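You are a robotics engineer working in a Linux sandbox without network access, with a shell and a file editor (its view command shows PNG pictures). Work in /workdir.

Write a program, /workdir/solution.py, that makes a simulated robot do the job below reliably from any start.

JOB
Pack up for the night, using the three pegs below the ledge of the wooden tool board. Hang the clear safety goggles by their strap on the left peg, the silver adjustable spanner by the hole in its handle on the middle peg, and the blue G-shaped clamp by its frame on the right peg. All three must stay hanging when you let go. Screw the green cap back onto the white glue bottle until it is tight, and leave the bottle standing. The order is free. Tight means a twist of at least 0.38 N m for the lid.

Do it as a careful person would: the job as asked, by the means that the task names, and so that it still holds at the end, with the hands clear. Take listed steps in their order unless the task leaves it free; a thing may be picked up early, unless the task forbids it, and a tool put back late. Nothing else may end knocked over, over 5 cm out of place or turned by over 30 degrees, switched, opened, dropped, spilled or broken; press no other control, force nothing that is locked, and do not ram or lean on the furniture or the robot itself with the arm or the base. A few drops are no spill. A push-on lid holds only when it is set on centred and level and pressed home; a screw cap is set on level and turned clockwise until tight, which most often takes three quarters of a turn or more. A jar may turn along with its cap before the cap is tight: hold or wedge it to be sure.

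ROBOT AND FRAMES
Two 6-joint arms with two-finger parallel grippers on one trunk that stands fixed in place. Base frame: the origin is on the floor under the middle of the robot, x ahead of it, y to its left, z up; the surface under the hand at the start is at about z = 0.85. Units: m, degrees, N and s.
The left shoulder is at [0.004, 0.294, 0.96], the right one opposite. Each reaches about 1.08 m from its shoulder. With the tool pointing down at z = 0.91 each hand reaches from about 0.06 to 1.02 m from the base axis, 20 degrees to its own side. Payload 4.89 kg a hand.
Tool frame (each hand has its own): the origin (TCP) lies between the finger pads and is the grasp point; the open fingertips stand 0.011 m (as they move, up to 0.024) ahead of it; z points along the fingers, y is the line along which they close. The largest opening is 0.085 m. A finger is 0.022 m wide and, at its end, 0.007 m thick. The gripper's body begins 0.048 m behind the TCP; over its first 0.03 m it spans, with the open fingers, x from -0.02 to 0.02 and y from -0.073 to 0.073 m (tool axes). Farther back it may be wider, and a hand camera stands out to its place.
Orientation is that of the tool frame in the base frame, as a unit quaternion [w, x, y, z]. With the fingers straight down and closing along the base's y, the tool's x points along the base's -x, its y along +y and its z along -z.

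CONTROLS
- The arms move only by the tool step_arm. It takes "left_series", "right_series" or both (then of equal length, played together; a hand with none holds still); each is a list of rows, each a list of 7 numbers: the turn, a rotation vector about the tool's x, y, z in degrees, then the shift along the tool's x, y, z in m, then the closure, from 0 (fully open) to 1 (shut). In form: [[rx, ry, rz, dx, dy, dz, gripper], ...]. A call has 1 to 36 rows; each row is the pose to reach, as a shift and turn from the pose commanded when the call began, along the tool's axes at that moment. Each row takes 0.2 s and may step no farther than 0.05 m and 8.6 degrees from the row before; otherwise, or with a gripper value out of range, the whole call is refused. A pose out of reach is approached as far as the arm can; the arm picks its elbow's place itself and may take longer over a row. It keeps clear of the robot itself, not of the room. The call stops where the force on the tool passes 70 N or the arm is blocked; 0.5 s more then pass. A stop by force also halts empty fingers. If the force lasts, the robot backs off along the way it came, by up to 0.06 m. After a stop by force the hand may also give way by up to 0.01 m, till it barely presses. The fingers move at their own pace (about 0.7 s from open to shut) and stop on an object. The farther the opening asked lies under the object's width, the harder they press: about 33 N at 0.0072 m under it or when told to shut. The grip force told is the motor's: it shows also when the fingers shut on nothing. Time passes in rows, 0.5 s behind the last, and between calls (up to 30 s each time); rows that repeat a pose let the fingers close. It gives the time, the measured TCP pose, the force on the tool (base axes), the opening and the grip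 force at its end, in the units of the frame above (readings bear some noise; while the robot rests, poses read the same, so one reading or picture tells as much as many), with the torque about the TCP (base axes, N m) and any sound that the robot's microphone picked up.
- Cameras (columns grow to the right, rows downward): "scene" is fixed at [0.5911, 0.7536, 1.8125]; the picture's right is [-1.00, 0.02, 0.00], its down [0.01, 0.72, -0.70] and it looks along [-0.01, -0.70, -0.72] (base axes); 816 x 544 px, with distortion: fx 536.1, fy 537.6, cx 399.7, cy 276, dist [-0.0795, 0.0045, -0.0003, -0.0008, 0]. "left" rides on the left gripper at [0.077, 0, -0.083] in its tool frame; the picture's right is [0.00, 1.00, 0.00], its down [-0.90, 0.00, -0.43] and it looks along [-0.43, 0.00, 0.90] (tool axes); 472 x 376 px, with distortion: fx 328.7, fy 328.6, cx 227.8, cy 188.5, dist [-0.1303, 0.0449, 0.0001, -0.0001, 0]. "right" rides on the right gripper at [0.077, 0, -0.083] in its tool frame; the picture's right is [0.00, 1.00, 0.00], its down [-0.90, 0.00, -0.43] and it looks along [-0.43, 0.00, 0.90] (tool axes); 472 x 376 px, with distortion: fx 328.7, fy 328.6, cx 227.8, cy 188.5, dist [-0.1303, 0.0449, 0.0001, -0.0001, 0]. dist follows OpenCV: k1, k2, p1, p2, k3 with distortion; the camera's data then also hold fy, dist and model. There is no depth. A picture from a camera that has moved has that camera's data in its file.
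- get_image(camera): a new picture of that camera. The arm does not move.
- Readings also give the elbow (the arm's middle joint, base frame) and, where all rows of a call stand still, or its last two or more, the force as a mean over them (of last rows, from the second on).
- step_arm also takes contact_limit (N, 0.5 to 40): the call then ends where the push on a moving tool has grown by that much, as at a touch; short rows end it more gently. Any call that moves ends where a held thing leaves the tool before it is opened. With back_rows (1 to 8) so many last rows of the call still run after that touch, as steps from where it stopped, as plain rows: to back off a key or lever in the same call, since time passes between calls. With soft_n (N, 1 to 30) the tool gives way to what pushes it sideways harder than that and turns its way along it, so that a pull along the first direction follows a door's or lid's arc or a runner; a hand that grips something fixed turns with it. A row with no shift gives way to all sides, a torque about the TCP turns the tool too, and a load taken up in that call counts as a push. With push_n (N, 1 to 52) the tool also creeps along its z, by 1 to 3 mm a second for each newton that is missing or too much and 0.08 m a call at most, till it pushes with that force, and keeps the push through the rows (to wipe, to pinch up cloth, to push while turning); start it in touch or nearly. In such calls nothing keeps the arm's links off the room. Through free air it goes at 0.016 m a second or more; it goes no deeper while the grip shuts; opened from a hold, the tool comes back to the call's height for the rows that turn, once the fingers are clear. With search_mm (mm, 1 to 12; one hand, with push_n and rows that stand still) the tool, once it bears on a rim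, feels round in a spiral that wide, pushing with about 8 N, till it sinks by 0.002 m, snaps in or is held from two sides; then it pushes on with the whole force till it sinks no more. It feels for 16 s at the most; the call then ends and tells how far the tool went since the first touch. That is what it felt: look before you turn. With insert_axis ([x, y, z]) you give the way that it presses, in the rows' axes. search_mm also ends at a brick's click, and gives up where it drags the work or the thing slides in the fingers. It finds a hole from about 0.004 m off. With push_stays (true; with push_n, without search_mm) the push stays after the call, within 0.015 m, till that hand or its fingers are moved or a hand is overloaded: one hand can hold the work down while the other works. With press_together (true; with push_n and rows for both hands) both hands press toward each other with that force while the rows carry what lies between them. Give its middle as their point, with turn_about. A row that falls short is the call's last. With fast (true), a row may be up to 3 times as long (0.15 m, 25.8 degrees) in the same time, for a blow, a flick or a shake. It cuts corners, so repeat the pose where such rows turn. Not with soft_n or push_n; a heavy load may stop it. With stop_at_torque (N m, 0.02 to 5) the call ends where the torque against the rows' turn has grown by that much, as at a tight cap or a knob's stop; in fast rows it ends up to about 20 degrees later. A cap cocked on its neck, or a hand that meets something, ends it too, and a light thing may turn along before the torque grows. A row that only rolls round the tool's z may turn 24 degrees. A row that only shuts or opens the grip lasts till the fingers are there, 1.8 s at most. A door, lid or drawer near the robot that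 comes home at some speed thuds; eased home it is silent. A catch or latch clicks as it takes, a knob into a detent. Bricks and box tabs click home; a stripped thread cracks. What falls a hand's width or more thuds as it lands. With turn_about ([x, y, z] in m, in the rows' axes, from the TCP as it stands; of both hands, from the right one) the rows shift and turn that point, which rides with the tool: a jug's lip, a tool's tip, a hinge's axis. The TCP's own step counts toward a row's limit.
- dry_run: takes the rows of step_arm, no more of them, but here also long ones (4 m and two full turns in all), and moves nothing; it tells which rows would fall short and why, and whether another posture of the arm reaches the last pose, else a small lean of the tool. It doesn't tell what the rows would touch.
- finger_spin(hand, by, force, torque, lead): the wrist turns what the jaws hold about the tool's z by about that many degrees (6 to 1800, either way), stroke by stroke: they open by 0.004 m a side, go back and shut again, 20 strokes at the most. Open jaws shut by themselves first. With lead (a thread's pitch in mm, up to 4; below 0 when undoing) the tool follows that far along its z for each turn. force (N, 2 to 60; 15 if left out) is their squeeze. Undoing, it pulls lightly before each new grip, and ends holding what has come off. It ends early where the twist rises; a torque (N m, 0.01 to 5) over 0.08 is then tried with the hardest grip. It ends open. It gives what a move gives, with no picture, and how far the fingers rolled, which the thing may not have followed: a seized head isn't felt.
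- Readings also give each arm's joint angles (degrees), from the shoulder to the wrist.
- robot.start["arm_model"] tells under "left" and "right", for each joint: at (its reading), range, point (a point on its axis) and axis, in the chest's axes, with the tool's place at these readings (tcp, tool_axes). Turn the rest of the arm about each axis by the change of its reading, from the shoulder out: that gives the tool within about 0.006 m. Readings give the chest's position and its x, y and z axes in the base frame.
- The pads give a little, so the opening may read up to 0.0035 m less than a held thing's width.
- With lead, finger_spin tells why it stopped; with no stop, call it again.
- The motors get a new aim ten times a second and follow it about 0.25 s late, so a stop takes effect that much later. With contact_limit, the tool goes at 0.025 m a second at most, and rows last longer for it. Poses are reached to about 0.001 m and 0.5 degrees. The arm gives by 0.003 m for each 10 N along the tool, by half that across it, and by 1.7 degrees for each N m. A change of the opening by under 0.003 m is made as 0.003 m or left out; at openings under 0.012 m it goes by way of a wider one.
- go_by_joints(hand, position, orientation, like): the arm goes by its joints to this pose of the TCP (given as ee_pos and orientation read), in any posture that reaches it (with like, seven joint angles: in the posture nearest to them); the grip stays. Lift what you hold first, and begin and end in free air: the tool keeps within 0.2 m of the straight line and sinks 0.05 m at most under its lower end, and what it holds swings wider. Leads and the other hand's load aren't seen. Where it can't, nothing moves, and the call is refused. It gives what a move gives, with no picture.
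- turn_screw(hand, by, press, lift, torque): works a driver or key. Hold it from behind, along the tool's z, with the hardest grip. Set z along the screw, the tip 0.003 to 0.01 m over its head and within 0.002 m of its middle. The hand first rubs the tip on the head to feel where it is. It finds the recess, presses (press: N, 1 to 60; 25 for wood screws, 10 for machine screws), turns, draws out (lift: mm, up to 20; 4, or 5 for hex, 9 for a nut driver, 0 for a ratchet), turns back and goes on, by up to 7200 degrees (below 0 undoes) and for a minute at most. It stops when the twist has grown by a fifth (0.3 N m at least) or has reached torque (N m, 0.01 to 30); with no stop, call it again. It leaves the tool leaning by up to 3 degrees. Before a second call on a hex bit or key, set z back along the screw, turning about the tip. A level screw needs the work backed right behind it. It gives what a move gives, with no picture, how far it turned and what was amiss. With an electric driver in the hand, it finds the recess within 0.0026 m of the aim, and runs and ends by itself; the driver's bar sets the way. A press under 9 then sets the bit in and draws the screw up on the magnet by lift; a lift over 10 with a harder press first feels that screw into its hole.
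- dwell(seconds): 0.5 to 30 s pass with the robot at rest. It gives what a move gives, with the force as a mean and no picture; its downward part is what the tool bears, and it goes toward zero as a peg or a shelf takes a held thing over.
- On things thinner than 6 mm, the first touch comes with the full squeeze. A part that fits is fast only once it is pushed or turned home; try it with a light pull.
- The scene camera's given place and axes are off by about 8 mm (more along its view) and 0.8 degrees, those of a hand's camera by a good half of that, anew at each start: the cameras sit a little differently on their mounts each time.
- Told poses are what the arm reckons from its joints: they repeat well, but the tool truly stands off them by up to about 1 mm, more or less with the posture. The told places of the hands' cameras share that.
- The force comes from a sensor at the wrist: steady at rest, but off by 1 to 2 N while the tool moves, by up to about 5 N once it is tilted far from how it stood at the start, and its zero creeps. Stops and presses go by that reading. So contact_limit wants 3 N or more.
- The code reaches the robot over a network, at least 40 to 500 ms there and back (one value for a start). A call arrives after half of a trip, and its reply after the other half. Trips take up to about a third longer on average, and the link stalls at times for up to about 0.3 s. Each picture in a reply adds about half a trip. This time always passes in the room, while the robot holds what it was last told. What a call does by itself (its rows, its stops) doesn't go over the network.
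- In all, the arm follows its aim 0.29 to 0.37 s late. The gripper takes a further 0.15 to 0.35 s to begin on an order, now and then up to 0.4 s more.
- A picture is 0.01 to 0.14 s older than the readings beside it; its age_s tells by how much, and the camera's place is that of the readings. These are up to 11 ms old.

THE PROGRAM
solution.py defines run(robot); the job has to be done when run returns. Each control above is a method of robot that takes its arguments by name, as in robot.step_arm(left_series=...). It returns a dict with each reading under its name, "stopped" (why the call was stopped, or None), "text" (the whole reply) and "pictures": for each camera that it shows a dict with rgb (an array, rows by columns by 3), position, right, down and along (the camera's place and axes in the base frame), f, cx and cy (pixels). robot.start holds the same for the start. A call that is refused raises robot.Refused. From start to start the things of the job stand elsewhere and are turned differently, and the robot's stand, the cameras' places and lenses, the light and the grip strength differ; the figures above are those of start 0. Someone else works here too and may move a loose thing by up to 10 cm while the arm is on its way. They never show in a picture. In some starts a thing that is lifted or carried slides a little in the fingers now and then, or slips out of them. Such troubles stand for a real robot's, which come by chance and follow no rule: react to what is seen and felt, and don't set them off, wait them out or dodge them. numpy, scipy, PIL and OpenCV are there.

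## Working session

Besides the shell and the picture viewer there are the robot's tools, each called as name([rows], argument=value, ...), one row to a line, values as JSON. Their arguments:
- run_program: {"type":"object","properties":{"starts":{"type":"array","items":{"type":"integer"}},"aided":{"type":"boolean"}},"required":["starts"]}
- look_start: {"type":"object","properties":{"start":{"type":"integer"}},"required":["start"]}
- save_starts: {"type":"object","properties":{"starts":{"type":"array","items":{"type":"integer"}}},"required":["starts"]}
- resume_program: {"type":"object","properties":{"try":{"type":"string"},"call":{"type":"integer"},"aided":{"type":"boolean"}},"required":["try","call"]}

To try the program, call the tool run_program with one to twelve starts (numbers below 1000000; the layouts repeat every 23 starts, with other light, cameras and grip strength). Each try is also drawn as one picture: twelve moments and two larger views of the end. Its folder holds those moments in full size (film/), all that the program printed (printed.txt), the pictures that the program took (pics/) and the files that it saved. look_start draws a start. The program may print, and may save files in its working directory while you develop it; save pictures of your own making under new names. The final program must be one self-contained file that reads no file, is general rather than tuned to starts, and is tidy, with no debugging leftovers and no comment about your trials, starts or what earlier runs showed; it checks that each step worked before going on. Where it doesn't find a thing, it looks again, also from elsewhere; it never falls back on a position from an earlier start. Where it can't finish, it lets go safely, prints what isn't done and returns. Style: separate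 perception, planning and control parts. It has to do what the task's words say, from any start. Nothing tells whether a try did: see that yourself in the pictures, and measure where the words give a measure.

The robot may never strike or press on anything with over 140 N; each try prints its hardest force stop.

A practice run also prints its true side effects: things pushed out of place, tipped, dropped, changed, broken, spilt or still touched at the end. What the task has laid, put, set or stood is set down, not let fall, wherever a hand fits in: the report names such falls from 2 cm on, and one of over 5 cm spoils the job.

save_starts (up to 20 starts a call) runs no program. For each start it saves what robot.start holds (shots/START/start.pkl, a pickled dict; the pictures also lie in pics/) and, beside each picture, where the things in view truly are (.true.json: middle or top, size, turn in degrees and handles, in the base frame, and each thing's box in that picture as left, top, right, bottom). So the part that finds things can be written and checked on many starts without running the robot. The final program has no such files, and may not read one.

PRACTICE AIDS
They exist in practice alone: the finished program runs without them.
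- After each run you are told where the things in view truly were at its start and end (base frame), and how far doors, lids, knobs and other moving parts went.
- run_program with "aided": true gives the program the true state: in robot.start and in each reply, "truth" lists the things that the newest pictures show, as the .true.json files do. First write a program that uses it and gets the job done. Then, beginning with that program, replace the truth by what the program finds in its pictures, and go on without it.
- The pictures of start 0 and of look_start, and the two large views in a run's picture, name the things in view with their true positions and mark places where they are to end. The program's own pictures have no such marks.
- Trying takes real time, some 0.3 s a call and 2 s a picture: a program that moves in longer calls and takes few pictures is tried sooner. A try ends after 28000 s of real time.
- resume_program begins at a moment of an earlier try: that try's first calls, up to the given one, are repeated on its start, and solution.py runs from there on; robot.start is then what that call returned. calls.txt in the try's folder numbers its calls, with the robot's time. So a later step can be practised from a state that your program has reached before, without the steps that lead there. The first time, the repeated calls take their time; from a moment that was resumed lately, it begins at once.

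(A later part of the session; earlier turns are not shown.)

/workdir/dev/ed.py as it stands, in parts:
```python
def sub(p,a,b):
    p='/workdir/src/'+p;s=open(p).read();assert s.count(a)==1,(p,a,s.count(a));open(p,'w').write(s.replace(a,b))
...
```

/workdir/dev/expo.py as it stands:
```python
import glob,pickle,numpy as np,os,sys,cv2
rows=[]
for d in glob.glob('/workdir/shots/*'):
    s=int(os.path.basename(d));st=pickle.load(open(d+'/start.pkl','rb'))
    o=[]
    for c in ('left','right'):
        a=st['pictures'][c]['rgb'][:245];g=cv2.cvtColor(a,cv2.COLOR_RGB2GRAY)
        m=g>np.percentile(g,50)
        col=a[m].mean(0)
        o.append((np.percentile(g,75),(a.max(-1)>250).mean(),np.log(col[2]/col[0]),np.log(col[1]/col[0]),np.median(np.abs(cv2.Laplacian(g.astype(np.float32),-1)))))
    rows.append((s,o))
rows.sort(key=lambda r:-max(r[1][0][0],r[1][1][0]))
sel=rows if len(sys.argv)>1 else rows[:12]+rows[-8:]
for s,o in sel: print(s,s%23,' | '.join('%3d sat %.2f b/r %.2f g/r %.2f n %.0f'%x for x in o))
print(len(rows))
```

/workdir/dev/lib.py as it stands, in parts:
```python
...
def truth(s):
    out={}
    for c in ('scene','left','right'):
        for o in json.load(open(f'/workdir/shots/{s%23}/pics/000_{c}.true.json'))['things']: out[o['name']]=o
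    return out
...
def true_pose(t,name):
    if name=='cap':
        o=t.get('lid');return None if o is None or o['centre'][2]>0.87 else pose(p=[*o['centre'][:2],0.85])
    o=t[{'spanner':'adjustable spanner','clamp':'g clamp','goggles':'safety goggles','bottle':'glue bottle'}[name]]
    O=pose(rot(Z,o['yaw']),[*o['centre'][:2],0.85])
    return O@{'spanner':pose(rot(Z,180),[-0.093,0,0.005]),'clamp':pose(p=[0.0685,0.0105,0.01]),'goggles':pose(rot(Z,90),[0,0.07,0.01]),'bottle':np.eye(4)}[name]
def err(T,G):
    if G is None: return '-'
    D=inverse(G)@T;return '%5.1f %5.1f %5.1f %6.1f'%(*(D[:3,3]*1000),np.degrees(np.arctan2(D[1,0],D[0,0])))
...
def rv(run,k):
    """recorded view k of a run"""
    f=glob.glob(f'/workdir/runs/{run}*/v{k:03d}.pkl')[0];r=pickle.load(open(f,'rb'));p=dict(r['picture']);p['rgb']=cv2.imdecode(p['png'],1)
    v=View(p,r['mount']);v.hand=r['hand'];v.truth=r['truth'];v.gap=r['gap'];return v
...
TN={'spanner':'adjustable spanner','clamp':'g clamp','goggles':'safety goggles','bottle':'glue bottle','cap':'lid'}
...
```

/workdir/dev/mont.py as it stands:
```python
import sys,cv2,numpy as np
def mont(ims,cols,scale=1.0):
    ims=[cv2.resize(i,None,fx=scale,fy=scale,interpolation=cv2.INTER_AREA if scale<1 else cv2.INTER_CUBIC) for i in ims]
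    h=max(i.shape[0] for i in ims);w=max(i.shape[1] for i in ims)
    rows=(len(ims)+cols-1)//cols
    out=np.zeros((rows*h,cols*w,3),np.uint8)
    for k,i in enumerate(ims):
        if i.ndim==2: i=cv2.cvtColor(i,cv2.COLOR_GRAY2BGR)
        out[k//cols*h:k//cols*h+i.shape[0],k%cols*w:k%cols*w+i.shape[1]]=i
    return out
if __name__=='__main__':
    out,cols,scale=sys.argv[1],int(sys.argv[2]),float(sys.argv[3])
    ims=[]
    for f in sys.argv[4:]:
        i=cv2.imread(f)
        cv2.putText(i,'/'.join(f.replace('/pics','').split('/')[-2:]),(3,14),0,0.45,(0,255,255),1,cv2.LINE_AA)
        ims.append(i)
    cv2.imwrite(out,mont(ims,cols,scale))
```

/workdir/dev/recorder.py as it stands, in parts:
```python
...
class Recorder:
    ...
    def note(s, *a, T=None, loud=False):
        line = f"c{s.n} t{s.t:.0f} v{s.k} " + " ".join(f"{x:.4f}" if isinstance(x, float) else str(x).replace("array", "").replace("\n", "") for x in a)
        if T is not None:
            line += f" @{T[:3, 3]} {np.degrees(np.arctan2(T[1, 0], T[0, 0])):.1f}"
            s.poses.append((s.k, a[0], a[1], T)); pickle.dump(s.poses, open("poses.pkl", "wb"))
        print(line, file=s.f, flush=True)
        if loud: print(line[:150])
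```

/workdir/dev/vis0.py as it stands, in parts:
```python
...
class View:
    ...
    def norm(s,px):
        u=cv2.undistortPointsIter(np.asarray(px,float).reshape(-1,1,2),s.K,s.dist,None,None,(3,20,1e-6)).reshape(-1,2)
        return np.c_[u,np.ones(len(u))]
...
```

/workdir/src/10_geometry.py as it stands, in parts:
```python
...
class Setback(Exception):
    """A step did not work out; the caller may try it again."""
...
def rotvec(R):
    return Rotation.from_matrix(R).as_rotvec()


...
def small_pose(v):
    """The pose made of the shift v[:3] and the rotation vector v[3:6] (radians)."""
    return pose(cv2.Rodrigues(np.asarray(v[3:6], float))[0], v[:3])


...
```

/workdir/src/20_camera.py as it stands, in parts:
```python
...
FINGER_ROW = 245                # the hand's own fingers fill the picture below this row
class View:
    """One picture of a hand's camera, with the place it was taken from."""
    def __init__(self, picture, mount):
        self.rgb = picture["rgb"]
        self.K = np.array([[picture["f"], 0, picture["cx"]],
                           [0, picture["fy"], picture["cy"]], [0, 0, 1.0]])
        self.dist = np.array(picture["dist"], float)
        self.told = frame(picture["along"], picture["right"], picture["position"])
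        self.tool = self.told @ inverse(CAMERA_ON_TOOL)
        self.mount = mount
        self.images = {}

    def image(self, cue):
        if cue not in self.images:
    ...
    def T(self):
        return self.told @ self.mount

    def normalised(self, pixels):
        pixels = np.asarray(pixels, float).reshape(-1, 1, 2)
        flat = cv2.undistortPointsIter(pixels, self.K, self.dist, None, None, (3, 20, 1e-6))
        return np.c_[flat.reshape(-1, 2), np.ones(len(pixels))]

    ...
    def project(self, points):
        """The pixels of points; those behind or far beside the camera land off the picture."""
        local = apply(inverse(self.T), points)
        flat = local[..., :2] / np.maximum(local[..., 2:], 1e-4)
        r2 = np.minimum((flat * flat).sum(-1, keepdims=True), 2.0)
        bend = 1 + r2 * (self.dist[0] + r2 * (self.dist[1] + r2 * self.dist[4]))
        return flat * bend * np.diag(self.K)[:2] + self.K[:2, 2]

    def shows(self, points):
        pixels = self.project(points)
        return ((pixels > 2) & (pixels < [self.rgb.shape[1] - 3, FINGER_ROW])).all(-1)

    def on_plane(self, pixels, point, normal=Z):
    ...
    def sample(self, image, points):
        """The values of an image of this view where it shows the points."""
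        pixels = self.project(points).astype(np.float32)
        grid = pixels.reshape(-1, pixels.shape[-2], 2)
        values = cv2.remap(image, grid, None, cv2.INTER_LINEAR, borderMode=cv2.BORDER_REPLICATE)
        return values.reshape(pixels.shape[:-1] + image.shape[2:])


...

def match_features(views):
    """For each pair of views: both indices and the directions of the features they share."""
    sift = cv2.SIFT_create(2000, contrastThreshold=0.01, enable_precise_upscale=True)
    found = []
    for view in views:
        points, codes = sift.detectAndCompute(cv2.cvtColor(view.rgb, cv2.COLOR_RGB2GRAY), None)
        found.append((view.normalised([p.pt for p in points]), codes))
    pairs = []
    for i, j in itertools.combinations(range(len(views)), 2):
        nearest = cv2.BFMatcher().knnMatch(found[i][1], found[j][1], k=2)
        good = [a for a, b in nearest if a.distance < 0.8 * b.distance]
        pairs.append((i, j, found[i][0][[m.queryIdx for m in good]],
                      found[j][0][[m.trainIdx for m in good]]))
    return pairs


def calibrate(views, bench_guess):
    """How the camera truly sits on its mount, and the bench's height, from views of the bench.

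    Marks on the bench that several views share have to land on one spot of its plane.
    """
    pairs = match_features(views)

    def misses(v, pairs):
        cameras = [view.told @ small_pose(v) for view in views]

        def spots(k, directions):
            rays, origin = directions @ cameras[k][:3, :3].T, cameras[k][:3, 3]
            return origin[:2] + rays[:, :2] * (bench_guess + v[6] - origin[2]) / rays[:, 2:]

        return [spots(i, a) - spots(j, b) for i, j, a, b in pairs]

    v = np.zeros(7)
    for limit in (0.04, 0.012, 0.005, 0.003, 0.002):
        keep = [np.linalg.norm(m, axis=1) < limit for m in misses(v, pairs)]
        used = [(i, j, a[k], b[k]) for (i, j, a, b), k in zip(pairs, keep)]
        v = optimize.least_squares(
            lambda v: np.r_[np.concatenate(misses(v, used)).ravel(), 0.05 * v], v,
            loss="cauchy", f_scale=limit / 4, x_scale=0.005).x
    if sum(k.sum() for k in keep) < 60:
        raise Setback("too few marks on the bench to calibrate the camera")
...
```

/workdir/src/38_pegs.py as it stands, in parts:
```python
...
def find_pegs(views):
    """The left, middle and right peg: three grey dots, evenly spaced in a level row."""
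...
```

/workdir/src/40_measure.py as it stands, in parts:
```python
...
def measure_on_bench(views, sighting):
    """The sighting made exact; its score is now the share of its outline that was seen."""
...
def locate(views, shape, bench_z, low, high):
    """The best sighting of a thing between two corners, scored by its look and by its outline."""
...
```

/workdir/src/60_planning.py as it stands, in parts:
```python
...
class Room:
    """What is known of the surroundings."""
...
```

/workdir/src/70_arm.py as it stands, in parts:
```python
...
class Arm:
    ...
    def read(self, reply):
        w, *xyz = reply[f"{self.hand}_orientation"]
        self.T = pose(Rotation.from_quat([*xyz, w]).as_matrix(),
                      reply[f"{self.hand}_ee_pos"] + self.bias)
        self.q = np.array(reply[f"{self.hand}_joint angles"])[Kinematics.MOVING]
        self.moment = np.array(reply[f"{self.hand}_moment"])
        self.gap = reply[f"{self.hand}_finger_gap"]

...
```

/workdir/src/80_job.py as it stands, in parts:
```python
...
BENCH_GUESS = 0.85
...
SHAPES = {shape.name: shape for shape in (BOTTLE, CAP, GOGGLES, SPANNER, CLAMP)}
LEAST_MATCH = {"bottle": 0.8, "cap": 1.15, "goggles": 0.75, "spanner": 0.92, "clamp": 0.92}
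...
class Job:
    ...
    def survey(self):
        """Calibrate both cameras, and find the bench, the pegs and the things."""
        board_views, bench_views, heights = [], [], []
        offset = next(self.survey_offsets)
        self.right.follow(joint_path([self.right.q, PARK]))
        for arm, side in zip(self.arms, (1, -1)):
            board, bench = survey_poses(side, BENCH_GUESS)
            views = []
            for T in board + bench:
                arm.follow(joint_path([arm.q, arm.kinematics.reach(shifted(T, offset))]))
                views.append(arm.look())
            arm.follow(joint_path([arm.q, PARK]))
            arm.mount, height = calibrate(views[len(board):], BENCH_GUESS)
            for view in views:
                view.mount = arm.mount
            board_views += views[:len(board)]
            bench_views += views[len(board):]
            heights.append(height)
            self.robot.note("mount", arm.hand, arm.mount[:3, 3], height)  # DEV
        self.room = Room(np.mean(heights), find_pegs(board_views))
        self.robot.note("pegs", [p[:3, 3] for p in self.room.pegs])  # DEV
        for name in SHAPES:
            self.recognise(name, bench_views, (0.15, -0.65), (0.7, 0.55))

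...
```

```bash
cd /workdir && cat > dev/t.py <<'E'
exec(open('/workdir/dev/ed.py').read())
s=open('/workdir/src/20_camera.py').read()
i=s.index('def match_features')
s=s[:i]+'''def match_features(views):
    """The marks that two views share: for each, the two views' indices and its directions there."""
    sift = cv2.SIFT_create(2000, contrastThreshold=0.01, enable_precise_upscale=True)
    found = []
    for view in views:
        points, codes = sift.detectAndCompute(cv2.cvtColor(view.rgb, cv2.COLOR_RGB2GRAY), None)
        directions = view.normalised([p.pt for p in points])
        found.append((directions / np.linalg.norm(directions, axis=1, keepdims=True), codes))
    indices, directions = [], []
    for i, j in itertools.combinations(range(len(views)), 2):
        for best, second in cv2.BFMatcher().knnMatch(found[i][1], found[j][1], k=2):
            if best.distance < 0.8 * second.distance:
                indices.append((i, j))
                directions.append((found[i][0][best.queryIdx], found[j][0][best.trainIdx]))
    return np.array(indices), np.array(directions)


def calibrate(views, bench_guess):
    """How the camera truly sits on its mount, and the heights of the marks it sees on the bench.

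    The two rays to a mark have to meet; for the marks on the bench, all at one height.
    """
    indices, directions = match_features(views)
    told = np.array([view.told for view in views])

    def meeting(v, used):
        """By how much the rays to each mark miss, at what height, and the sine of their angle."""
        cameras = (told @ small_pose(v))[indices[used]]
        first, second = np.einsum("nkij,nkj->kni", cameras[..., :3, :3], directions[used])
        base, across = cameras[:, 1, :3, 3] - cameras[:, 0, :3, 3], np.cross(first, second)
        sine = np.linalg.norm(across, axis=1)
        reach = (np.cross(base, second) * across).sum(1) / sine ** 2
        return (base * across).sum(1) / sine, cameras[:, 0, 2, 3] + reach * first[:, 2], sine

    def misses(v, used, on_bench):
        miss, height, sine = meeting(v, used)
        return np.r_[miss, (sine * (height - v[6]))[on_bench[used]], 0.05 * v[:6]]

    v, everything = np.r_[np.zeros(6), bench_guess], np.ones(len(indices), bool)
    for limit in (0.03, 0.01, 0.004, 0.002, 0.0015):
        miss, height, _ = meeting(v, everything)
        used = (np.abs(miss) < limit) & (np.abs(height - bench_guess) < 0.2)
        near = height[used & (np.abs(height - bench_guess) < 0.012)]
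        v[6] = max(near, key=lambda z: (np.abs(near - z) < 0.002).sum(), default=bench_guess)
        on_bench = used & (np.abs(height - v[6]) < 0.003) & (limit < 0.003)
        v = optimize.least_squares(misses, v, loss="cauchy", f_scale=limit / 4, x_scale=0.005,
                                   args=(used, on_bench)).x
    if used.sum() < 60:
        raise Setback("too few marks on the bench to calibrate the camera")
    return small_pose(v), meeting(v, on_bench)[1]
'''
open('/workdir/src/20_camera.py','w').write(s)
sub('80_job.py','''            arm.mount, height = calibrate(views[len(board):], BENCH_GUESS)''','''            arm.mount, marks = calibrate(views[len(board):], BENCH_GUESS)''')
sub('80_job.py','''            heights.append(height)
            self.robot.note("mount", arm.hand, arm.mount[:3, 3], height)  # DEV
        self.room = Room(np.mean(heights), find_pegs(board_views))''','''            heights.extend(marks)
            self.robot.note("mount", arm.hand, arm.mount[:3, 3], np.median(marks), len(marks))  # DEV
        if len(heights) < 50:
            raise Setback("the top of the bench is not to be seen")
        self.room = Room(np.median(heights), find_pegs(board_views))''')
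E
cat dev/ed.py; python3 dev/t.py; sed -i 's|f=glob.glob(f./workdir/runs/{run}\*/v{k:03d}.pkl.)\[0\]|f=sorted(glob.glob(f"/workdir/runs/{run}*/v{k:03d}.pkl"),key=len)[0]|; s|open(glob.glob(f./workdir/runs/{run}\*/poses.pkl.)\[0\]|open(sorted(glob.glob(f"/workdir/runs/{run}*/poses.pkl"),key=len)[0]|' dev/lib.py; grep -n "sorted(glob" dev/lib.py | cut -c1-150
cat > dev/t.py <<'E'
exec(open('/workdir/dev/lib.py').read())
for r in ['016_start130','016_start117','016_start112','015_start3']:
  for ks in (range(4,10),range(13,19)):
    t=time.time();vs=[rv(r,k) for k in ks];m,h=calibrate(vs,0.85);m0=rv(r,20).mount
    print(r,m[:3,3]*1000,np.degrees(rotvec(m[:3,:3])),np.median(h),len(h),time.time()-t)
  os.system(f'grep mount /workdir/runs/{r}/log.txt')
E
python3 dev/t.py; python3 dev/expo.py
```

```text
def sub(p,a,b):
    p='/workdir/src/'+p;s=open(p).read();assert s.count(a)==1,(p,a,s.count(a));open(p,'w').write(s.replace(a,b))
def between(p,a,b,new):
    p='/workdir/src/'+p;s=open(p).read();i=s.index(a);j=s.index(b,i) if b else len(s);open(p,'w').write(s[:i]+new+s[j:])
4:for f in sorted(glob.glob('/workdir/src/[0-9]*.py')): exec(compile(open(f).read(),f,'exec'))
20:        for f in sorted(glob.glob(f'/workdir/runs/006_start{s}/{h}_{kind}?.pkl')):
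41:    f=sorted(glob.glob(f"/workdir/runs/{run}*/v{k:03d}.pkl"),key=len)[0];r=pickle.load(open(f,'rb'));p=dict(r['picture']);p['rgb']=cv2.imdecode(p['
44:    P=pickle.load(open(sorted(glob.glob(f"/workdir/runs/{run}*/poses.pkl"),key=len)[0],'rb'));return [p for p in P if k is None or p[0]==k]
c21 t35 v9 mount left [ 0.0087 -0.0048  0.0024] 0.8492
c41 t69 v18 mount right [-0.0006  0.0028 -0.0048] 0.8719
c21 t35 v9 mount left [ 0.0021  0.0057 -0.0103] 0.8497
c41 t68 v18 mount right [-0.0002  0.0017 -0.0056] 0.8502
c211 t396 v57    stopped stopped in row 14 (right hand): the torque grew by the amount asked; the commanded pose is now the measured one
c21 t36 v9 mount left [-0.0018  0.0022 -0.0074] 0.8482
c41 t70 v18 mount right [-0.0022 -0.0043  0.0087] 0.8503
c202 t379 v57    stopped stopped in row 14 (right hand): the torque grew by the amount asked; the commanded pose is now the measured one
c21 t36 v9 mount left [ 0.0019 -0.0014  0.0038] 0.8500
c41 t70 v18 mount right [ 0.0012 -0.0014  0.0066] 0.8499
c239 t488 v63    stopped stopped in row 15 (right hand): the torque grew by the amount asked; the commanded pose is now the measured one
016_start130 [ 8.6731 -4.6715  2.4256] [-0.1986  0.1221  0.3581] 0.8492542075864602 701 2.4721767902374268
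016_start130 [-1.6044  3.4755 -4.0096] [-0.5107 -0.0422  0.1123] 0.8500245727517313 69 1.54533052444458
016_start117 [ 3.7226  4.6673 -9.7921] [-0.3253 -0.292  -0.2991] 0.8496812350472727 335 2.0161454677581787
016_start117 [-0.6081  1.6769 -5.5354] [-0.2027 -0.2571 -0.4949] 0.8504349056162227 302 2.6537418365478516
016_start112 [-1.7523  2.5493 -7.6987] [-0.1847  0.0618 -0.0291] 0.8481452653226882 764 1.8040618896484375
016_start112 [-2.2135 -3.9839  8.6794] [ 0.1765  0.2079 -0.4451] 0.8503869176542855 397 1.905973196029663
015_start3 [ 1.9455 -1.5551  3.8928] [-0.1915 -0.5118  0.0458] 0.8498843805372822 727 2.1403002738952637
015_start3 [ 1.3678 -1.1928  6.5446] [-0.9085 -0.3258 -0.4811] 0.8500464356075947 273 2.333637237548828
130 15 163 sat 0.00 b/r -0.28 g/r -0.11 n 4 | 250 sat 0.54 b/r -0.13 g/r -0.02 n 4
11 11 181 sat 0.00 b/r -0.24 g/r -0.11 n 5 | 223 sat 0.22 b/r -0.23 g/r -0.09 n 4
267 14 219 sat 0.19 b/r -0.27 g/r -0.10 n 5 | 183 sat 0.00 b/r -0.29 g/r -0.11 n 3
18 18 218 sat 0.18 b/r -0.27 g/r -0.11 n 5 | 200 sat 0.12 b/r -0.36 g/r -0.17 n 3
238 8 216 sat 0.23 b/r -0.34 g/r -0.14 n 4 | 201 sat 0.04 b/r -0.31 g/r -0.13 n 6
239 9 206 sat 0.12 b/r -0.31 g/r -0.13 n 4 | 215 sat 0.09 b/r -0.23 g/r -0.08 n 5
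277 1 174 sat 0.00 b/r -0.24 g/r -0.09 n 4 | 215 sat 0.19 b/r -0.30 g/r -0.12 n 4
227 20 192 sat 0.06 b/r -0.31 g/r -0.13 n 6 | 212 sat 0.15 b/r -0.26 g/r -0.10 n 7
0 0 180 sat 0.01 b/r -0.27 g/r -0.11 n 3 | 209 sat 0.16 b/r -0.29 g/r -0.12 n 4
230 0 208 sat 0.12 b/r -0.19 g/r -0.06 n 4 | 194 sat 0.02 b/r -0.26 g/r -0.10 n 3
265 12 201 sat 0.14 b/r -0.30 g/r -0.12 n 4 | 208 sat 0.13 b/r -0.25 g/r -0.08 n 5
23 0 189 sat 0.01 b/r -0.25 g/r -0.10 n 5 | 207 sat 0.11 b/r -0.28 g/r -0.12 n 6
221 14 169 sat 0.00 b/r -0.29 g/r -0.11 n 5 | 170 sat 0.00 b/r -0.31 g/r -0.11 n 4
225 18 168 sat 0.00 b/r -0.25 g/r -0.10 n 6 | 150 sat 0.00 b/r -0.29 g/r -0.13 n 3
37 14 168 sat 0.00 b/r -0.28 g/r -0.13 n 6 | 158 sat 0.00 b/r -0.23 g/r -0.09 n 4
247 17 168 sat 0.00 b/r -0.28 g/r -0.12 n 5 | 166 sat 0.00 b/r -0.34 g/r -0.14 n 4
26 3 157 sat 0.00 b/r -0.33 g/r -0.16 n 3 | 167 sat 0.00 b/r -0.30 g/r -0.13 n 6
269 16 166 sat 0.00 b/r -0.28 g/r -0.11 n 5 | 164 sat 0.00 b/r -0.34 g/r -0.14 n 3
16 16 119 sat 0.00 b/r -0.34 g/r -0.15 n 3 | 164 sat 0.00 b/r -0.27 g/r -0.12 n 3
233 3 149 sat 0.00 b/r -0.37 g/r -0.17 n 5 | 146 sat 0.00 b/r -0.35 g/r -0.16 n 5
120
```

```bash
cd /workdir && cat > dev/t.py <<'E'
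exec(open('/workdir/dev/lib.py').read())
r='016_start130';t=truth(15)
allv=[];per=[]
for ks in (range(4,10),range(13,19)):
    vs=[rv(r,k) for k in ks];m,h=calibrate(vs,0.85)
    for v in vs: v.mount=m
    allv+=vs;per.append(vs)
print([ (n,o['centre']) for n,o in t.items() if n in TN.values()])
for name in SHAPES:
    for lab,vs in (('all',allv),('right',per[1])):
        s=locate(vs,SHAPES[name],0.8493,(0.15,-0.65),(0.7,0.55))
        try: e=err(s.T,true_pose(t,name))
        except Exception as x: e='?'
        print(name,lab,round(s.score,2),LEAST_MATCH[name],s.T[:3,3],e, [round(measure_on_bench([v],s).score,2) for v in vs] if lab=='right' else '')
E
python3 dev/t.py; for r in 106 117 119 122 113 118; do echo $r; grep -E "truth lid|closed|eased|twist" runs/016_start$r/log.txt | tail -4 | cut -c1-130; done; grep -h "took" runs/016*/log.txt | awk '{print $5,$7}' | sort | awk '{a[$1]=a[$1]" "int($2)} END{for(k in a) print k,a[k]}'
```

```text
[('g clamp', [0.356, -0.391, 0.863]), ('adjustable spanner', [0.348, -0.026, 0.858]), ('safety goggles', [0.324, 0.248, 0.887]), ('glue bottle', [0.43, -0.21, 0.934])]
bottle all 0.97 0.8 [ 0.4308 -0.2091  0.8493]  -0.9   0.8  -0.7   90.0 
bottle right 0.95 0.8 [ 0.4308 -0.2091  0.8493]  -0.9   0.8  -0.7   90.0 [np.float64(1.0), np.float64(1.0), np.float64(0.0), np.float64(1.0), np.float64(0.0), np.float64(1.0)]
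cap all 1.32 1.15 [ 0.2805 -0.1995  0.8493] - 
cap right 1.32 1.15 [ 0.2805 -0.1995  0.8493] - [np.float64(1.0), np.float64(0.36), np.float64(1.0), np.float64(1.0), np.float64(0.0), np.float64(0.0)]
goggles all 1.1 0.75 [0.393  0.271  0.8593]   2.7  -2.0  -0.7   -2.5 
goggles right 0.47 0.75 [ 0.3967 -0.3155  0.8593] -194.4 -554.4  -0.7   37.4 [np.float64(0.58), np.float64(0.53), np.float64(0.41), np.float64(0.33), np.float64(0.31), np.float64(0.24)]
spanner all 0.91 0.92 [ 0.2787 -0.088   0.8543]  -0.1  -1.9  -0.7   -0.8 
spanner right 0.83 0.92 [ 0.6172 -0.2996  0.8543] -103.3 383.7  -0.7 -130.4 [np.float64(0.69), np.float64(0.0), np.float64(0.0), np.float64(0.0), np.float64(0.64), np.float64(0.67)]
clamp all 1.29 0.92 [ 0.3271 -0.327   0.8593]   1.0  -0.4  -0.7   -0.3 
clamp right 1.29 0.92 [ 0.3271 -0.327   0.8593]   1.0  -0.4  -0.7   -0.3 [np.float64(0.91), np.float64(0.78), np.float64(0.97), np.float64(1.0), np.float64(1.0), np.float64(1.0)]
106
c244 t484 v64 twist 0.5700
c245 t485 v64    truth lid [ 336.  -28. 1014. -179.    0.]
c245 t485 v64 eased 0.2300
c256 t506 v65 closed 1.0000
117
c217 t403 v57    truth lid [ 320.  -89. 1014.  175.    0.]
c217 t403 v57 twist 0.5400
c218 t404 v57 eased 0.2200
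c229 t424 v58 closed 1.0000
119
c218 t413 v58 twist 0.5100
c219 t414 v58 twist 0.6200
c220 t415 v58 eased 0.3000
c231 t435 v59 closed 0.8056
122
c221 t408 v61    truth lid [ 395. -170. 1014. -141.    0.]
c221 t408 v61 twist 0.5600
c222 t409 v61 eased 0.2200
c232 t427 v62 closed 1.0000
113
c207 t455 v53 twist 0.3500
c208 t456 v53 twist 0.5800
c209 t457 v53 eased 0.2400
c219 t477 v54 closed 1.0000
118
c236 t551 v61 twist 0.4600
c237 t552 v61 twist 0.5500
c238 t553 v61 eased 0.2100
c248 t575 v62 closed 1.0000
spanner  27 29 35 35 36 37 37 38 38 41 43
cap  28 28 35 35 36 36 37 38 38 42 43
goggles  26 26 32 32 33 33 34 35 36 39 39
clamp  27 28 34 35 35 36 37 38 38 41 43
bottle  0 0 0 0 0 0 0 0 0 0 0 0 0 0 0 0 0 0 0 0
```

```bash
cd /workdir && cat src/60_planning.py
```

```text
# ======================================================================================
# Planning: the room, and ways through it
# ======================================================================================

TRAVEL_HEIGHT = 0.27            # of the TCP over the bench: above all that stands on it
CARRY_HEIGHT = 0.34


@dataclass
class Room:
    """What is known of the surroundings."""

    bench_z: float
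    pegs: list
    things: dict = field(default_factory=dict)          # the sightings of what is on the bench
    barred: list = field(default_factory=list)          # grasps that something was in the way of

    # The bench is cluttered towards the board: (distance before the pegs, height kept over it).
    CLUTTER = [(9.0, 0.0), (0.43, 0.03), (0.33, 0.075), (0.06, 9.0)]

    def before_pegs(self, points):
        peg = self.pegs[1]
        return (points - peg[:3, 3]) @ unit(peg[:3, 2] * [1, 1, 0])

    def clearance(self, balls):
        """How far the balls keep off the bench, its clutter and the board."""
        ahead, height = self.before_pegs(balls[:, :3]), balls[:, 2] - self.bench_z
        return min((np.hypot(np.maximum(ahead - front, 0), np.maximum(height - top, 0))
                    - balls[:, 3]).min() for front, top in self.CLUTTER)

    def balls(self, but=()):
        return np.concatenate([np.zeros((0, 4))] + [sighting.balls for name, sighting
                                                    in self.things.items() if name not in but])

    def over(self, T, height):
        return shifted(T, (self.bench_z + height - T[2, 3]) * Z)


def clearance(kinematics, path, carried, obstacles, room=None):
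    """How far an arm keeps off the obstacles, itself and (if given) the room along a path."""
    least = np.inf
    for q in path:
        upper, lower, tool = kinematics.balls(q, carried)
        moving = np.r_[lower, tool]
        least = min(least, apart(np.r_[upper, moving], obstacles), apart(tool, upper),
                    room.clearance(moving) if room else np.inf)
    return least


def joint_path(stops):
    """Joint angles in small steps from each stop to the next."""
    path = [stops[0]]
    for a, b in zip(stops, stops[1:]):
        path.extend(np.linspace(a, b, int(np.abs(b - a).max() / 1.5) + 2)[1:])
    return path


def plan_route(kinematics, start, goal, carried, obstacles, room):
    """Joint angles that lead clear of everything from start to goal."""
    def raised(q, by):
        higher = kinematics.solve(shifted(kinematics.forward(q), by * Z), q)
        return higher if kinematics.allows(higher) else q

    def free(path):
        return clearance(kinematics, path, carried, obstacles, room)

    wanted = min(0.04, 0.8 * free([start, goal]))
    detours = [[], [raised(goal, 0.1)], [raised(start, 0.1)],
               [raised(start, 0.1), raised(goal, 0.1)], [raised(start, 0.2), raised(goal, 0.2)],
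               [raised(start, 0.1), np.r_[PARK[:5], (start[5] + goal[5]) / 2], raised(goal, 0.1)]]
    paths = [joint_path([start, *detour, goal]) for detour in detours]
    margins = []
    for path in paths:
        margins.append(free(path[::2]))
        if margins[-1] >= wanted > 0:
            return path
    if max(margins) < 0.004:
        raise Setback("there is no free way for the arm")
    return paths[np.argmax(margins)]


def camera_pose(target, distance, along, up):
    """The tool's pose that has its camera look along a direction at the target."""
    along = unit(along)
    return frame(along, np.cross(along, up), target - distance * along) @ inverse(CAMERA_ON_TOOL)


def looking_down(point, height, yaw):
    """The pose of the upright tool that shows the point well above the fingers, from that height."""
    camera = CAMERA_ON_TOOL[:3, 3]
    return frame(-Z, heading(yaw),
                 point + (height + camera[2]) * Z + (0.27 * height - camera[0]) * heading(yaw))


def survey_poses(side, bench_z):
    """Where a hand (side: 1 left, -1 right) looks first: at the board, and at its half of the bench.

    The views of the bench go round it, which is what tells how the camera sits on its mount.
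    """
    board = []
    for x, y, z in ((0.55, 0.2, 1.25), (0.58, 0.02, 1.2), (0.66, 0.14, 1.28)):
        along = np.array([1.0 - x, 0, 1.22 - z])
        board.append(camera_pose(np.array([1.0, side * y, 1.22]), 1.0 - x, along, -Z))
    bench = []
    for x, y, yaw, tilt in ((0.42, 0.2, 290, 30), (0.42, 0.12, 250, 0), (0.46, 0.2, 180, 42),
                            (0.42, 0.3, 170, 5), (0.42, 0.25, 90, 20), (0.42, 0.2, 20, 5)):
        up = heading(side * yaw)
        along = -Z - np.tan(np.radians(tilt)) * up
        bench.append(camera_pose(np.array([x, side * y - 0.07, bench_z]), 0.445, along, up))
    return board, bench


# ======================================================================================
# Planning: grasps, and poses at the pegs
# ======================================================================================

@dataclass
class Handling:
    """How a thing is gripped and hung."""

    opening: float              # of the fingers round it
    widths: tuple               # least and most that they read when they hold it
    peg: int = 0
    depth: float = 0.0          # how far it goes onto the peg
    entry: tuple = (0, 0, 0)    # the middle of its opening, where the peg goes through
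    pitch: float = 0.0          # how it leans from square to the peg when it hangs
    roll: float = 0.0           # and how it is turned round the peg
    ground_gap: float = 0.0     # between the bench and the fingertips that grip it


HANDLING = {
    "goggles": Handling(0.034, (0.002, 0.009), 0, 0.034, (-0.022, 0, 0), pitch=-7),
    "spanner": Handling(0.04, (0.015, 0.026), 1, 0.03),
    "clamp": Handling(0.046, (0.018, 0.027), 2, 0.038, (-0.02, -0.006, 0), pitch=-3, roll=-4),
    "cap": Handling(0.05, (0.026, 0.033), ground_gap=0.0013),
    "bottle": Handling(OPEN, (0.053, 0.063)),
}


def grasps(shape, mount):
    """The upright tool's poses in a thing's frame, best first, with the fingertips on the bench."""
    def on_bench(x_axis, point):
        return frame(-Z, x_axis, [*point[:2], fingertips(HANDLING[shape.name].opening) - shape.height])

    if shape.name == "spanner":
        # The camera is to look almost straight through the hole.
        return [on_bench(X, [0.006 - (CAMERA_ON_TOOL @ mount)[0, 3], 0])]
    if shape.name == "clamp":
        y = -0.0275 if shape.flipped else 0.0275
        return [on_bench(X, [x, y]) for x in (-0.06, -0.07, -0.048, -0.038)]
    if shape.name == "goggles":
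        spots = [(angle, *strap_point(angle)) for angle in (43, -43, 55, -55, 33, -33)]
        return [on_bench(np.sign(angle) * np.cross(outward, Z), point)
                for angle, point, outward in spots]
    return [on_bench(heading(yaw), [0, 0]) for yaw in range(0, 360, 15)]


def plan_pick(kinematics, mount, sighting, obstacles, room):
    """The grasp that keeps best clear of the obstacles, and that clearance. None if out of reach.

    The grasp is given twice: as the hand comes, and as it is once the pads have squared the thing.
    """
    shape, best = sighting.shape, None
    carried = hand_balls(HANDLING[shape.name].opening)
    spare = (HANDLING[shape.name].opening - HANDLING[shape.name].widths[1]) / 2
    for askew, aside in ((0, 0), (8, 0), (-8, 0), (0, spare), (0, -spare)):
        for rank, grasp in enumerate(grasps(shape, mount)):
            coming = grasp @ pose(rot(Z, askew), aside * Y)
            T = sighting.T @ coming
            if any(np.less(gap_between(T, barred), (0.004, 12)).all() for barred in room.barred):
                continue
            stops = [room.over(T, TRAVEL_HEIGHT), T]
            path = kinematics.follow(stops + [T @ QUARTER_TURN] if shape.round else stops)
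            if path is None:
                continue
            margin = clearance(kinematics, path, carried, obstacles)
            worth = min(margin, 0.03) - (0.0002 if shape.round else 0.002) * rank
            if best is None or worth > best[0]:
                best = worth, margin, coming, grasp
        if best:
            return best[1:]
    return None


PICK_MARGIN = 0.008
QUARTER_TURN = pose(rot(Z, 90))
STAND_OFF = 0.15


def plan_hang(kinematics, peg, shape, grasp, wrist=None):
    """The pose in which to hang a thing: as it hangs by itself, or as near as the arm can.

    Given the wrist's present angle, poses that need a long turn of it count for less.
    """
    how, best = HANDLING[shape.name], (np.inf, None)
    natural = -how.roll if shape.flipped else how.roll
    options = itertools.product((0, 5, -5, 8, -8, 12, -12, 17, -17, 24, -24),
                                (0, 3, -3, 6, -6), (0, -3, -6))
    for askew, roll, yaw, pitch in sorted((abs(roll) + 3 * np.hypot(yaw, pitch), roll, yaw, pitch)
                                          for roll, yaw, pitch in options):
        if askew >= best[0]:
            break
        hung = peg @ pose(rot(X, yaw) @ rot(Y, how.pitch + pitch) @ rot(Z, natural + roll),
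                          [0, 0, -how.depth])
        near = shifted(hung, (how.depth + 0.03) * peg[:3, 2])
        stops = [hung, hung @ pose(p=-entry_point(shape)), shifted(near, 0.03 * peg[:3, 1]),
                 shifted(near, -0.03 * peg[:3, 1]), shifted(hung, (how.depth + STAND_OFF) * peg[:3, 2])]
        path = kinematics.follow([T @ grasp for T in stops], 0.1)
        if path:
            cost = askew + (0 if wrist is None else 0.04 * abs(path[0][5] - wrist))
            best = min(best, (cost, hung), key=lambda option: option[0])
    return best[1]


def entry_point(shape):
    return np.array(HANDLING[shape.name].entry) * [1, -1 if shape.flipped else 1, 1]


def plan_bottle_hold(kinematics, places, obstacles, room):
    """A hold from the side, camera underneath, that works with the bottle at each of the places.

    Returns the tool's poses at the first place: before the bottle, and round it.
    """
    best = None
    for yaw in range(0, 360, 10):
        z = heading(yaw) - np.tan(np.radians(25)) * Z
        holds = [frame(z, -Z, place + 0.088 * Z - 0.004 * unit(z)) for place in places]
        before = shifted(holds[0], -0.085 * heading(yaw))
        path = kinematics.follow([before, *holds, shifted(holds[-1], -0.085 * heading(yaw))], 0.05)
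        if path is None:
            continue
        margin = clearance(kinematics, path, hand_balls(OPEN), obstacles, room)
        wrist = kinematics.chain(path[0])[1][3:5].mean(0)
        # Best is a wrist that keeps high over the bench, on the side away from the other arm's base.
        worth = (min(margin, 0.015) + 0.1 * min(wrist[2] - room.bench_z, 0.2)
                 - 0.015 * (path[0][4] > 90) - 4e-5 * abs(path[0][2] - 90))
        if margin > 0.003 and (best is None or worth > best[0]):
            best = worth, before, holds[0]
    if best is None:
        raise Setback("there is no room to take hold of the bottle")
    return best[1:]


def plan_bottle_place(room, blocked):
    """The nearest free place for the bottle that is out of the way of the balls in blocked."""
    bottle, others = room.things["bottle"], room.balls(but=["bottle"])
    best = None
    for distance, yaw in itertools.product((0.02, 0.03, 0.045, 0.07, 0.1), range(0, 360, 15)):
        place = bottle.T[:3, 3] + distance * heading(yaw)
        way = np.linspace(bottle.T[:3, 3], place, 5)[2:]
        balls = [placed(pose(p=point), BOTTLE.balls) for point in way]
        margin = min(apart(balls[-1], blocked) - PICK_MARGIN, *(apart(b, others) for b in balls))
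        worth = min(margin, 0.015) - 0.1 * distance - (distance > 0.05) * 0.008
        if margin > 0.004 and 0.48 < room.before_pegs(place) < 0.675:
            if best is None or worth > best[0]:
                best = worth, place
    if best is None:
        raise Setback("there is no free place to set the bottle aside")
    return best[1]
```

```bash
cd /workdir && cat src/70_arm.py; sed -n 255,290p src/80_job.py; cat src/38_pegs.py
```

```text
# ======================================================================================
# Control: one arm
# ======================================================================================

@dataclass
class Load:
    """A thing in the fingers."""

    shape: Shape
    grasp: np.ndarray           # the tool's pose in the thing's frame
    source: np.ndarray          # the thing's pose where it was taken from


class Arm:
    """Moves one arm and its fingers, and reads its sensors."""

    def __init__(self, robot, hand):
        self.robot, self.hand = robot, hand
        self.kinematics = Kinematics(robot.start, hand)
        self.mount = np.eye(4)
        self.bias = np.zeros(3)     # from the told pose to the one that the pictures are placed by
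        self.opening = OPEN
        self.load = None
        self.read(robot.start)

    def read(self, reply):
        w, *xyz = reply[f"{self.hand}_orientation"]
        self.T = pose(Rotation.from_quat([*xyz, w]).as_matrix(),
                      reply[f"{self.hand}_ee_pos"] + self.bias)
        self.q = np.array(reply[f"{self.hand}_joint angles"])[Kinematics.MOVING]
        self.moment = np.array(reply[f"{self.hand}_moment"])
        self.gap = reply[f"{self.hand}_finger_gap"]

    def look(self):
        view = View(self.robot.get_image(camera=self.hand)["pictures"][self.hand], self.mount)
        self.bias = self.bias + view.tool[:3, 3] - self.T[:3, 3]
        self.T = view.tool
        self.robot.keep(view, self)  # DEV
        return view

    def wait(self, seconds=0.5):
        self.read(self.robot.dwell(seconds=seconds))

    def carried(self):
        """The room that the hand and its load take, in the tool's frame."""
        balls = hand_balls(self.gap)
        return np.r_[balls, placed(inverse(self.load.grasp), self.load.shape.balls)] \
            if self.load else balls

    def balls(self):
        return np.concatenate(self.kinematics.balls(self.q, self.carried()))

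    def holds(self, name):
        least, most = HANDLING[name].widths
        return least < self.gap < most

    def play(self, poses, **options):
        """Take the tool through the poses, one to a row. Returns why it stopped early, or None."""
        while poses:
            rows = []
            for T in poses[:36]:
                step = inverse(self.T) @ T
                turn = np.degrees(rotvec(step[:3, :3]))
                if np.linalg.norm(turn) > 165:
                    break
                rows.append([*turn.tolist(), *step[:3, 3].tolist(), float(1 - self.opening / OPEN)])
            poses = poses[len(rows):]
            reply = self.robot.step_arm(**{f"{self.hand}_series": rows}, **options)
            self.read(reply)
            if self.load and not self.holds(self.load.shape.name):
                raise Setback(f"the {self.load.shape.name} has slipped in the fingers")
            if reply["stopped"]:
                if not options:
                    raise Setback(f"the {self.hand} arm was {reply['stopped']}")
                return reply["stopped"]
        return None

    def move(self, *stops, step=0.03):
        """Go in straight lines through the stops."""
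        ends = [self.T, *stops]
        self.play([T for A, B in zip(ends, stops) for T in straight(A, B, step, 7.5)])

    def feel(self, goal, force=4.0, step=0.001):
        """Go slowly towards the goal; tells whether something was touched on the way."""
        return self.play(straight(self.T, goal, step, 2), contact_limit=force) is not None

    def follow(self, path):
        """Go along joint angles that lie close together."""
        poses, rows = [self.kinematics.forward(q) for q in path], [self.T]
        for here, further in zip(poses, poses[1:]):
            if len(straight(rows[-1], further, 0.04, 7.5)) > 1:
                rows.append(here)
        self.play([T for A, B in zip(rows, rows[1:] + poses[-1:]) for T in straight(A, B, 0.045, 8)])
        if np.abs(self.q - path[-1]).max() > 15:
            raise Setback(f"the {self.hand} arm did not get where it was sent")

    def grip(self, opening):
        self.opening = float(np.clip(opening, 0, OPEN))
        self.play([self.T])

    def take(self, load, opening=0.0):
        self.grip(opening)
        if not self.holds(load.shape.name):
            raise Setback(f"the fingers missed the {load.shape.name}")
        self.load = load

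    def release(self, opening):
        """Ease the fingers off the load, then open them wide."""
        self.load = None
        self.grip(self.gap + 0.008)
        self.grip(opening)

    # ---- hanging ----------------------------------------------------------------------

    def check_load(self, arm):
        """See how the load lies in the fingers by now; returns the view."""
        view = arm.look()
        grasp, share = measure_in_hand(view, arm.load.shape, arm.load.grasp)
        D = inverse(arm.load.grasp) @ grasp  # DEV
        self.robot.note("inhand", arm.load.shape.name, share, D[:3, 3], np.degrees(rotvec(D[:3, :3])), arm.gap, T=view.tool @ inverse(grasp))  # DEV
        if share < LEAST_OUTLINE:
            self.put_back(arm)
            raise Setback("the load does not lie in the fingers as it should")
        arm.load.grasp = grasp
        return view

    def plan_for_load(self, arm):
        load = arm.load
        peg = self.room.pegs[HANDLING[load.shape.name].peg]
        hung = plan_hang(arm.kinematics, peg, load.shape, load.grasp, arm.q[5])
        if hung is None:
            self.put_back(arm)
            raise Setback("the peg is out of reach with this grasp")
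        return peg, hung

    def hang(self, name):
        """Hang a thing on its peg, and see that it stays."""
        how = HANDLING[name]
        arm = next((arm for arm in self.arms if arm.load), None)
        arm = arm or self.pick_up(name, self.nearer_first(self.room.pegs[how.peg][:3, 3]))
        shape = arm.load.shape
        for _ in range(2):
            peg, hung = self.plan_for_load(arm)
            away = shifted(hung, (how.depth + STAND_OFF) * peg[:3, 2]) @ arm.load.grasp
            self.robot.note("hang", name, arm.hand, np.degrees(rotvec((inverse(peg) @ hung)[:3, :3])), arm.kinematics.reach(hung @ arm.load.grasp))  # DEV
            self.travel(arm, shifted(away, 0.02 * peg[:3, 1]))
            before = arm.load.grasp


PEG_RADIUS, PEG_LENGTH, PEG_RISE = 0.0045, 0.075, 5.0
PEG_TIP = Outline.disc(PEG_RADIUS, 24)


def grey_dots(view, radius, count=10):
    """Pixels of spots of about that radius (pixels) that are greyer and lighter than the wood."""
    def stands_out(image):
        return (cv2.GaussianBlur(image, (0, 0), 0.5 * radius)
                - cv2.GaussianBlur(image, (0, 0), 2.0 * radius))

    cool = coolness(view)
    strength = np.minimum(stands_out(cool), stands_out(log_colours(view)[..., 2]))
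    size = 2 * int(3 * radius) + 1
    plain = ndimage.percentile_filter(cool[::2, ::2], 75, size // 2 + 1).repeat(2, 0).repeat(2, 1)
    peaks = (strength == ndimage.maximum_filter(strength, size)) & (strength > 0.04)
    peaks &= cool - plain[:cool.shape[0], :cool.shape[1]] > 0.08
    rows, columns = np.nonzero(peaks[:FINGER_ROW])
    order = np.argsort(-strength[rows, columns])[:count]
    return np.c_[columns, rows][order].astype(float)


def peg_frame(tip, inward):
    """A peg's pose: origin at its tip, x up, z out of the board along the peg."""
    rise = np.radians(PEG_RISE)
    return frame(Z * np.sin(rise) - inward * np.cos(rise), Z, tip)


def find_pegs(views):
    """The left, middle and right peg: three grey dots, evenly spaced in a level row."""
    dots = [grey_dots(view, 3.5) for view in views]
    tips = []
    for i, j in itertools.combinations(range(len(views)), 2):
        for a, b in itertools.product(dots[i], dots[j]):
            point, miss = triangulate([views[i], views[j]], [a, b])
            if miss > 3 or not 0.2 < views[i].depth(point) < 0.7:
                continue
            near = [(view, d[np.linalg.norm(d - view.project(point), axis=1).argmin()])
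                    for view, d in zip(views, dots) if len(d)]
            near = [(view, d) for view, d in near if np.linalg.norm(d - view.project(point)) < 5]
            if len(near) >= 2:
                tips.append((len(near), triangulate(*zip(*near))[0]))
    distinct = []
    for votes, point in sorted(tips, key=lambda tip: -tip[0]):
        if all(np.linalg.norm(point - other) > 0.03 for _, other in distinct):
            distinct.append((votes, point))
    rows = []
    for trio in itertools.combinations(sorted(distinct, key=lambda tip: -tip[1][1]), 3):
        left, middle, right = (point for _, point in trio)
        if (np.linalg.norm(left + right - 2 * middle) < 0.03 and abs(left[2] - right[2]) < 0.015
                and left[1] - right[1] > 0.2):
            rows.append((sum(votes for votes, _ in trio), left, middle, right))
    if not rows:
        raise Setback("the three pegs are not to be seen")
    _, *row = max(rows, key=lambda row: row[0])
    inward = unit(np.cross(row[0] - row[2], Z))
    return [fit_outline(views, coolness, PEG_TIP, peg_frame(tip, inward), [0.003] * 3 + [0] * 3,
                        reaches=(2, 2))[0] for tip in row]
```

```bash
cd /workdir && cat > dev/e.py <<'E'
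exec(open('/workdir/dev/ed.py').read())
sub('20_camera.py','''        self.images = {}
''','''        self.images = {}
        self.burnt_out = cv2.erode(np.float32(self.rgb.min(-1) > 243), np.ones((5, 5)))
''')
sub('20_camera.py','''        pixels = self.project(points)
        return ((pixels > 2) & (pixels < [self.rgb.shape[1] - 3, FINGER_ROW])).all(-1)
''','''        """Which of the points lie in a part of the picture that can tell something."""
        pixels = self.project(points)
        inside = ((pixels > 2) & (pixels < [self.rgb.shape[1] - 3, FINGER_ROW])).all(-1)
        return inside & (self.sample(self.burnt_out, points) < 0.5)
''')
E
python3 dev/e.py; grep -n "shows(" src/*.py | cut -c1-120; python3 dev/t.py
```

```text
src/20_camera.py:55:    def shows(self, points):
src/30_fit.py:119:        shown = view.shows(apply(T, outline.points))
src/30_fit.py:152:            visible.extend(view.shows(apply(moved(v), outline.points)))
src/35_shapes.py:158:        seen = view.shows(points)
[('g clamp', [0.356, -0.391, 0.863]), ('adjustable spanner', [0.348, -0.026, 0.858]), ('safety goggles', [0.324, 0.248, 0.887]), ('glue bottle', [0.43, -0.21, 0.934])]
bottle all 0.95 0.8 [ 0.4308 -0.2091  0.8493]  -0.9   0.8  -0.7   90.0 
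bottle right 0.92 0.8 [ 0.4308 -0.2091  0.8493]  -0.9   0.8  -0.7   90.0 [np.float64(1.0), np.float64(1.0), np.float64(0.0), np.float64(1.0), np.float64(0.0), np.float64(1.0)]
cap all 1.39 1.15 [ 0.2805 -0.1995  0.8493] - 
cap right 1.39 1.15 [ 0.2805 -0.1995  0.8493] - [np.float64(1.0), np.float64(0.65), np.float64(1.0), np.float64(1.0), np.float64(0.0), np.float64(0.0)]
goggles all 1.1 0.75 [0.393  0.271  0.8593]   2.7  -2.0  -0.7   -2.5 
goggles right 0.54 0.75 [ 0.3833 -0.3187  0.8593] -208.1 -552.9  -0.7   30.5 [np.float64(0.66), np.float64(0.73), np.float64(0.63), np.float64(0.47), np.float64(0.34), np.float64(0.31)]
spanner all 1.02 0.92 [ 0.2788 -0.088   0.8543]  -0.1  -1.9  -0.7   -0.8 
spanner right 0.83 0.92 [ 0.6172 -0.2996  0.8543] -103.3 383.7  -0.7 -130.4 [np.float64(0.69), np.float64(0.0), np.float64(0.0), np.float64(0.0), np.float64(0.64), np.float64(0.67)]
clamp all 1.3 0.92 [ 0.3271 -0.327   0.8593]   1.0  -0.4  -0.7   -0.3 
clamp right 1.3 0.92 [ 0.3271 -0.327   0.8593]   1.0  -0.4  -0.7   -0.3 [np.float64(0.91), np.float64(0.78), np.float64(0.97), np.float64(1.0), np.float64(1.0), np.float64(1.0)]
```

```bash
cd /workdir && cat dev/build.sh dev/summ.py && dev/build.sh && python3 -c "import solution"
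```

```text
#!/bin/bash
cd /workdir
if [ "$1" = final ]; then cat src/*.py | grep -v '# DEV$' > solution.py; else cat src/*.py dev/recorder.py > solution.py; fi
python -m py_compile solution.py
import sys,glob,re,numpy as np
def nums(s): return [float(x) for x in re.findall(r'-?\d+\.?\d*(?:e-?\d+)?',s)]
for d in sorted(glob.glob(f'/workdir/runs/{sys.argv[1]}*')):
    out=[];st={};tw=[];tu=0
    for l in open(d+'/log.txt'):
        w=l.split();k=w[3];rest=' '.join(w[4:]);n=nums(rest)
        if k=='still':
            if n[0]<0.7: out.append(f'[{w[2]} still {w[4][:2]} {n[0]:.2f}]')
        elif k=='inhand':
            if n[0]<0.85 or max(map(abs,n[1:4]))>0.003 or max(map(abs,n[4:7]))>3: out.append(f'[{w[2]} inh {w[4][:2]} {n[0]:.2f} {n[1]*1e3:.0f},{n[2]*1e3:.0f},{n[3]*1e3:.0f} r{n[5]:.0f},{n[6]:.0f}]')
        elif k=='took': out.append(f'{w[4][:2]}{n[0]*1e3:.1f}')
        elif k=='went': out.append(f'went{n[0]*1e3:.0f}')
        elif k=='lowered': out.append(f'low({n[0]*1e3:.0f},{n[1]*1e3:.0f},{n[2]*1e3:.0f})')
        elif k=='hanging': out.append(f'H{n[0]:.2f}/{n[3]*1e3:.0f} |')
        elif k=='seat': out.append(f'seat{n[2]*1e3:.0f}')
        elif k=='searched': out.append(f'srch({n[0]*1e3:.0f},{n[1]*1e3:.0f},{n[2]*1e3:.0f})')
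        elif k=='turned': tu=n[0]
        elif k=='twist': tw.append(n[0])
        elif k=='aside': out.append(f'aside{np.hypot(n[0],n[1])*1e3:.0f}')
        elif k in('SETBACK','sound'): out.append(f'<<{w[0]} {w[2]} {rest[:50]}>>')
    print(d.split('_')[-1],' '.join(out),f'turn{tu:.0f}',f'tw{len(tw)}:{max(tw+[0]):.2f}')
```

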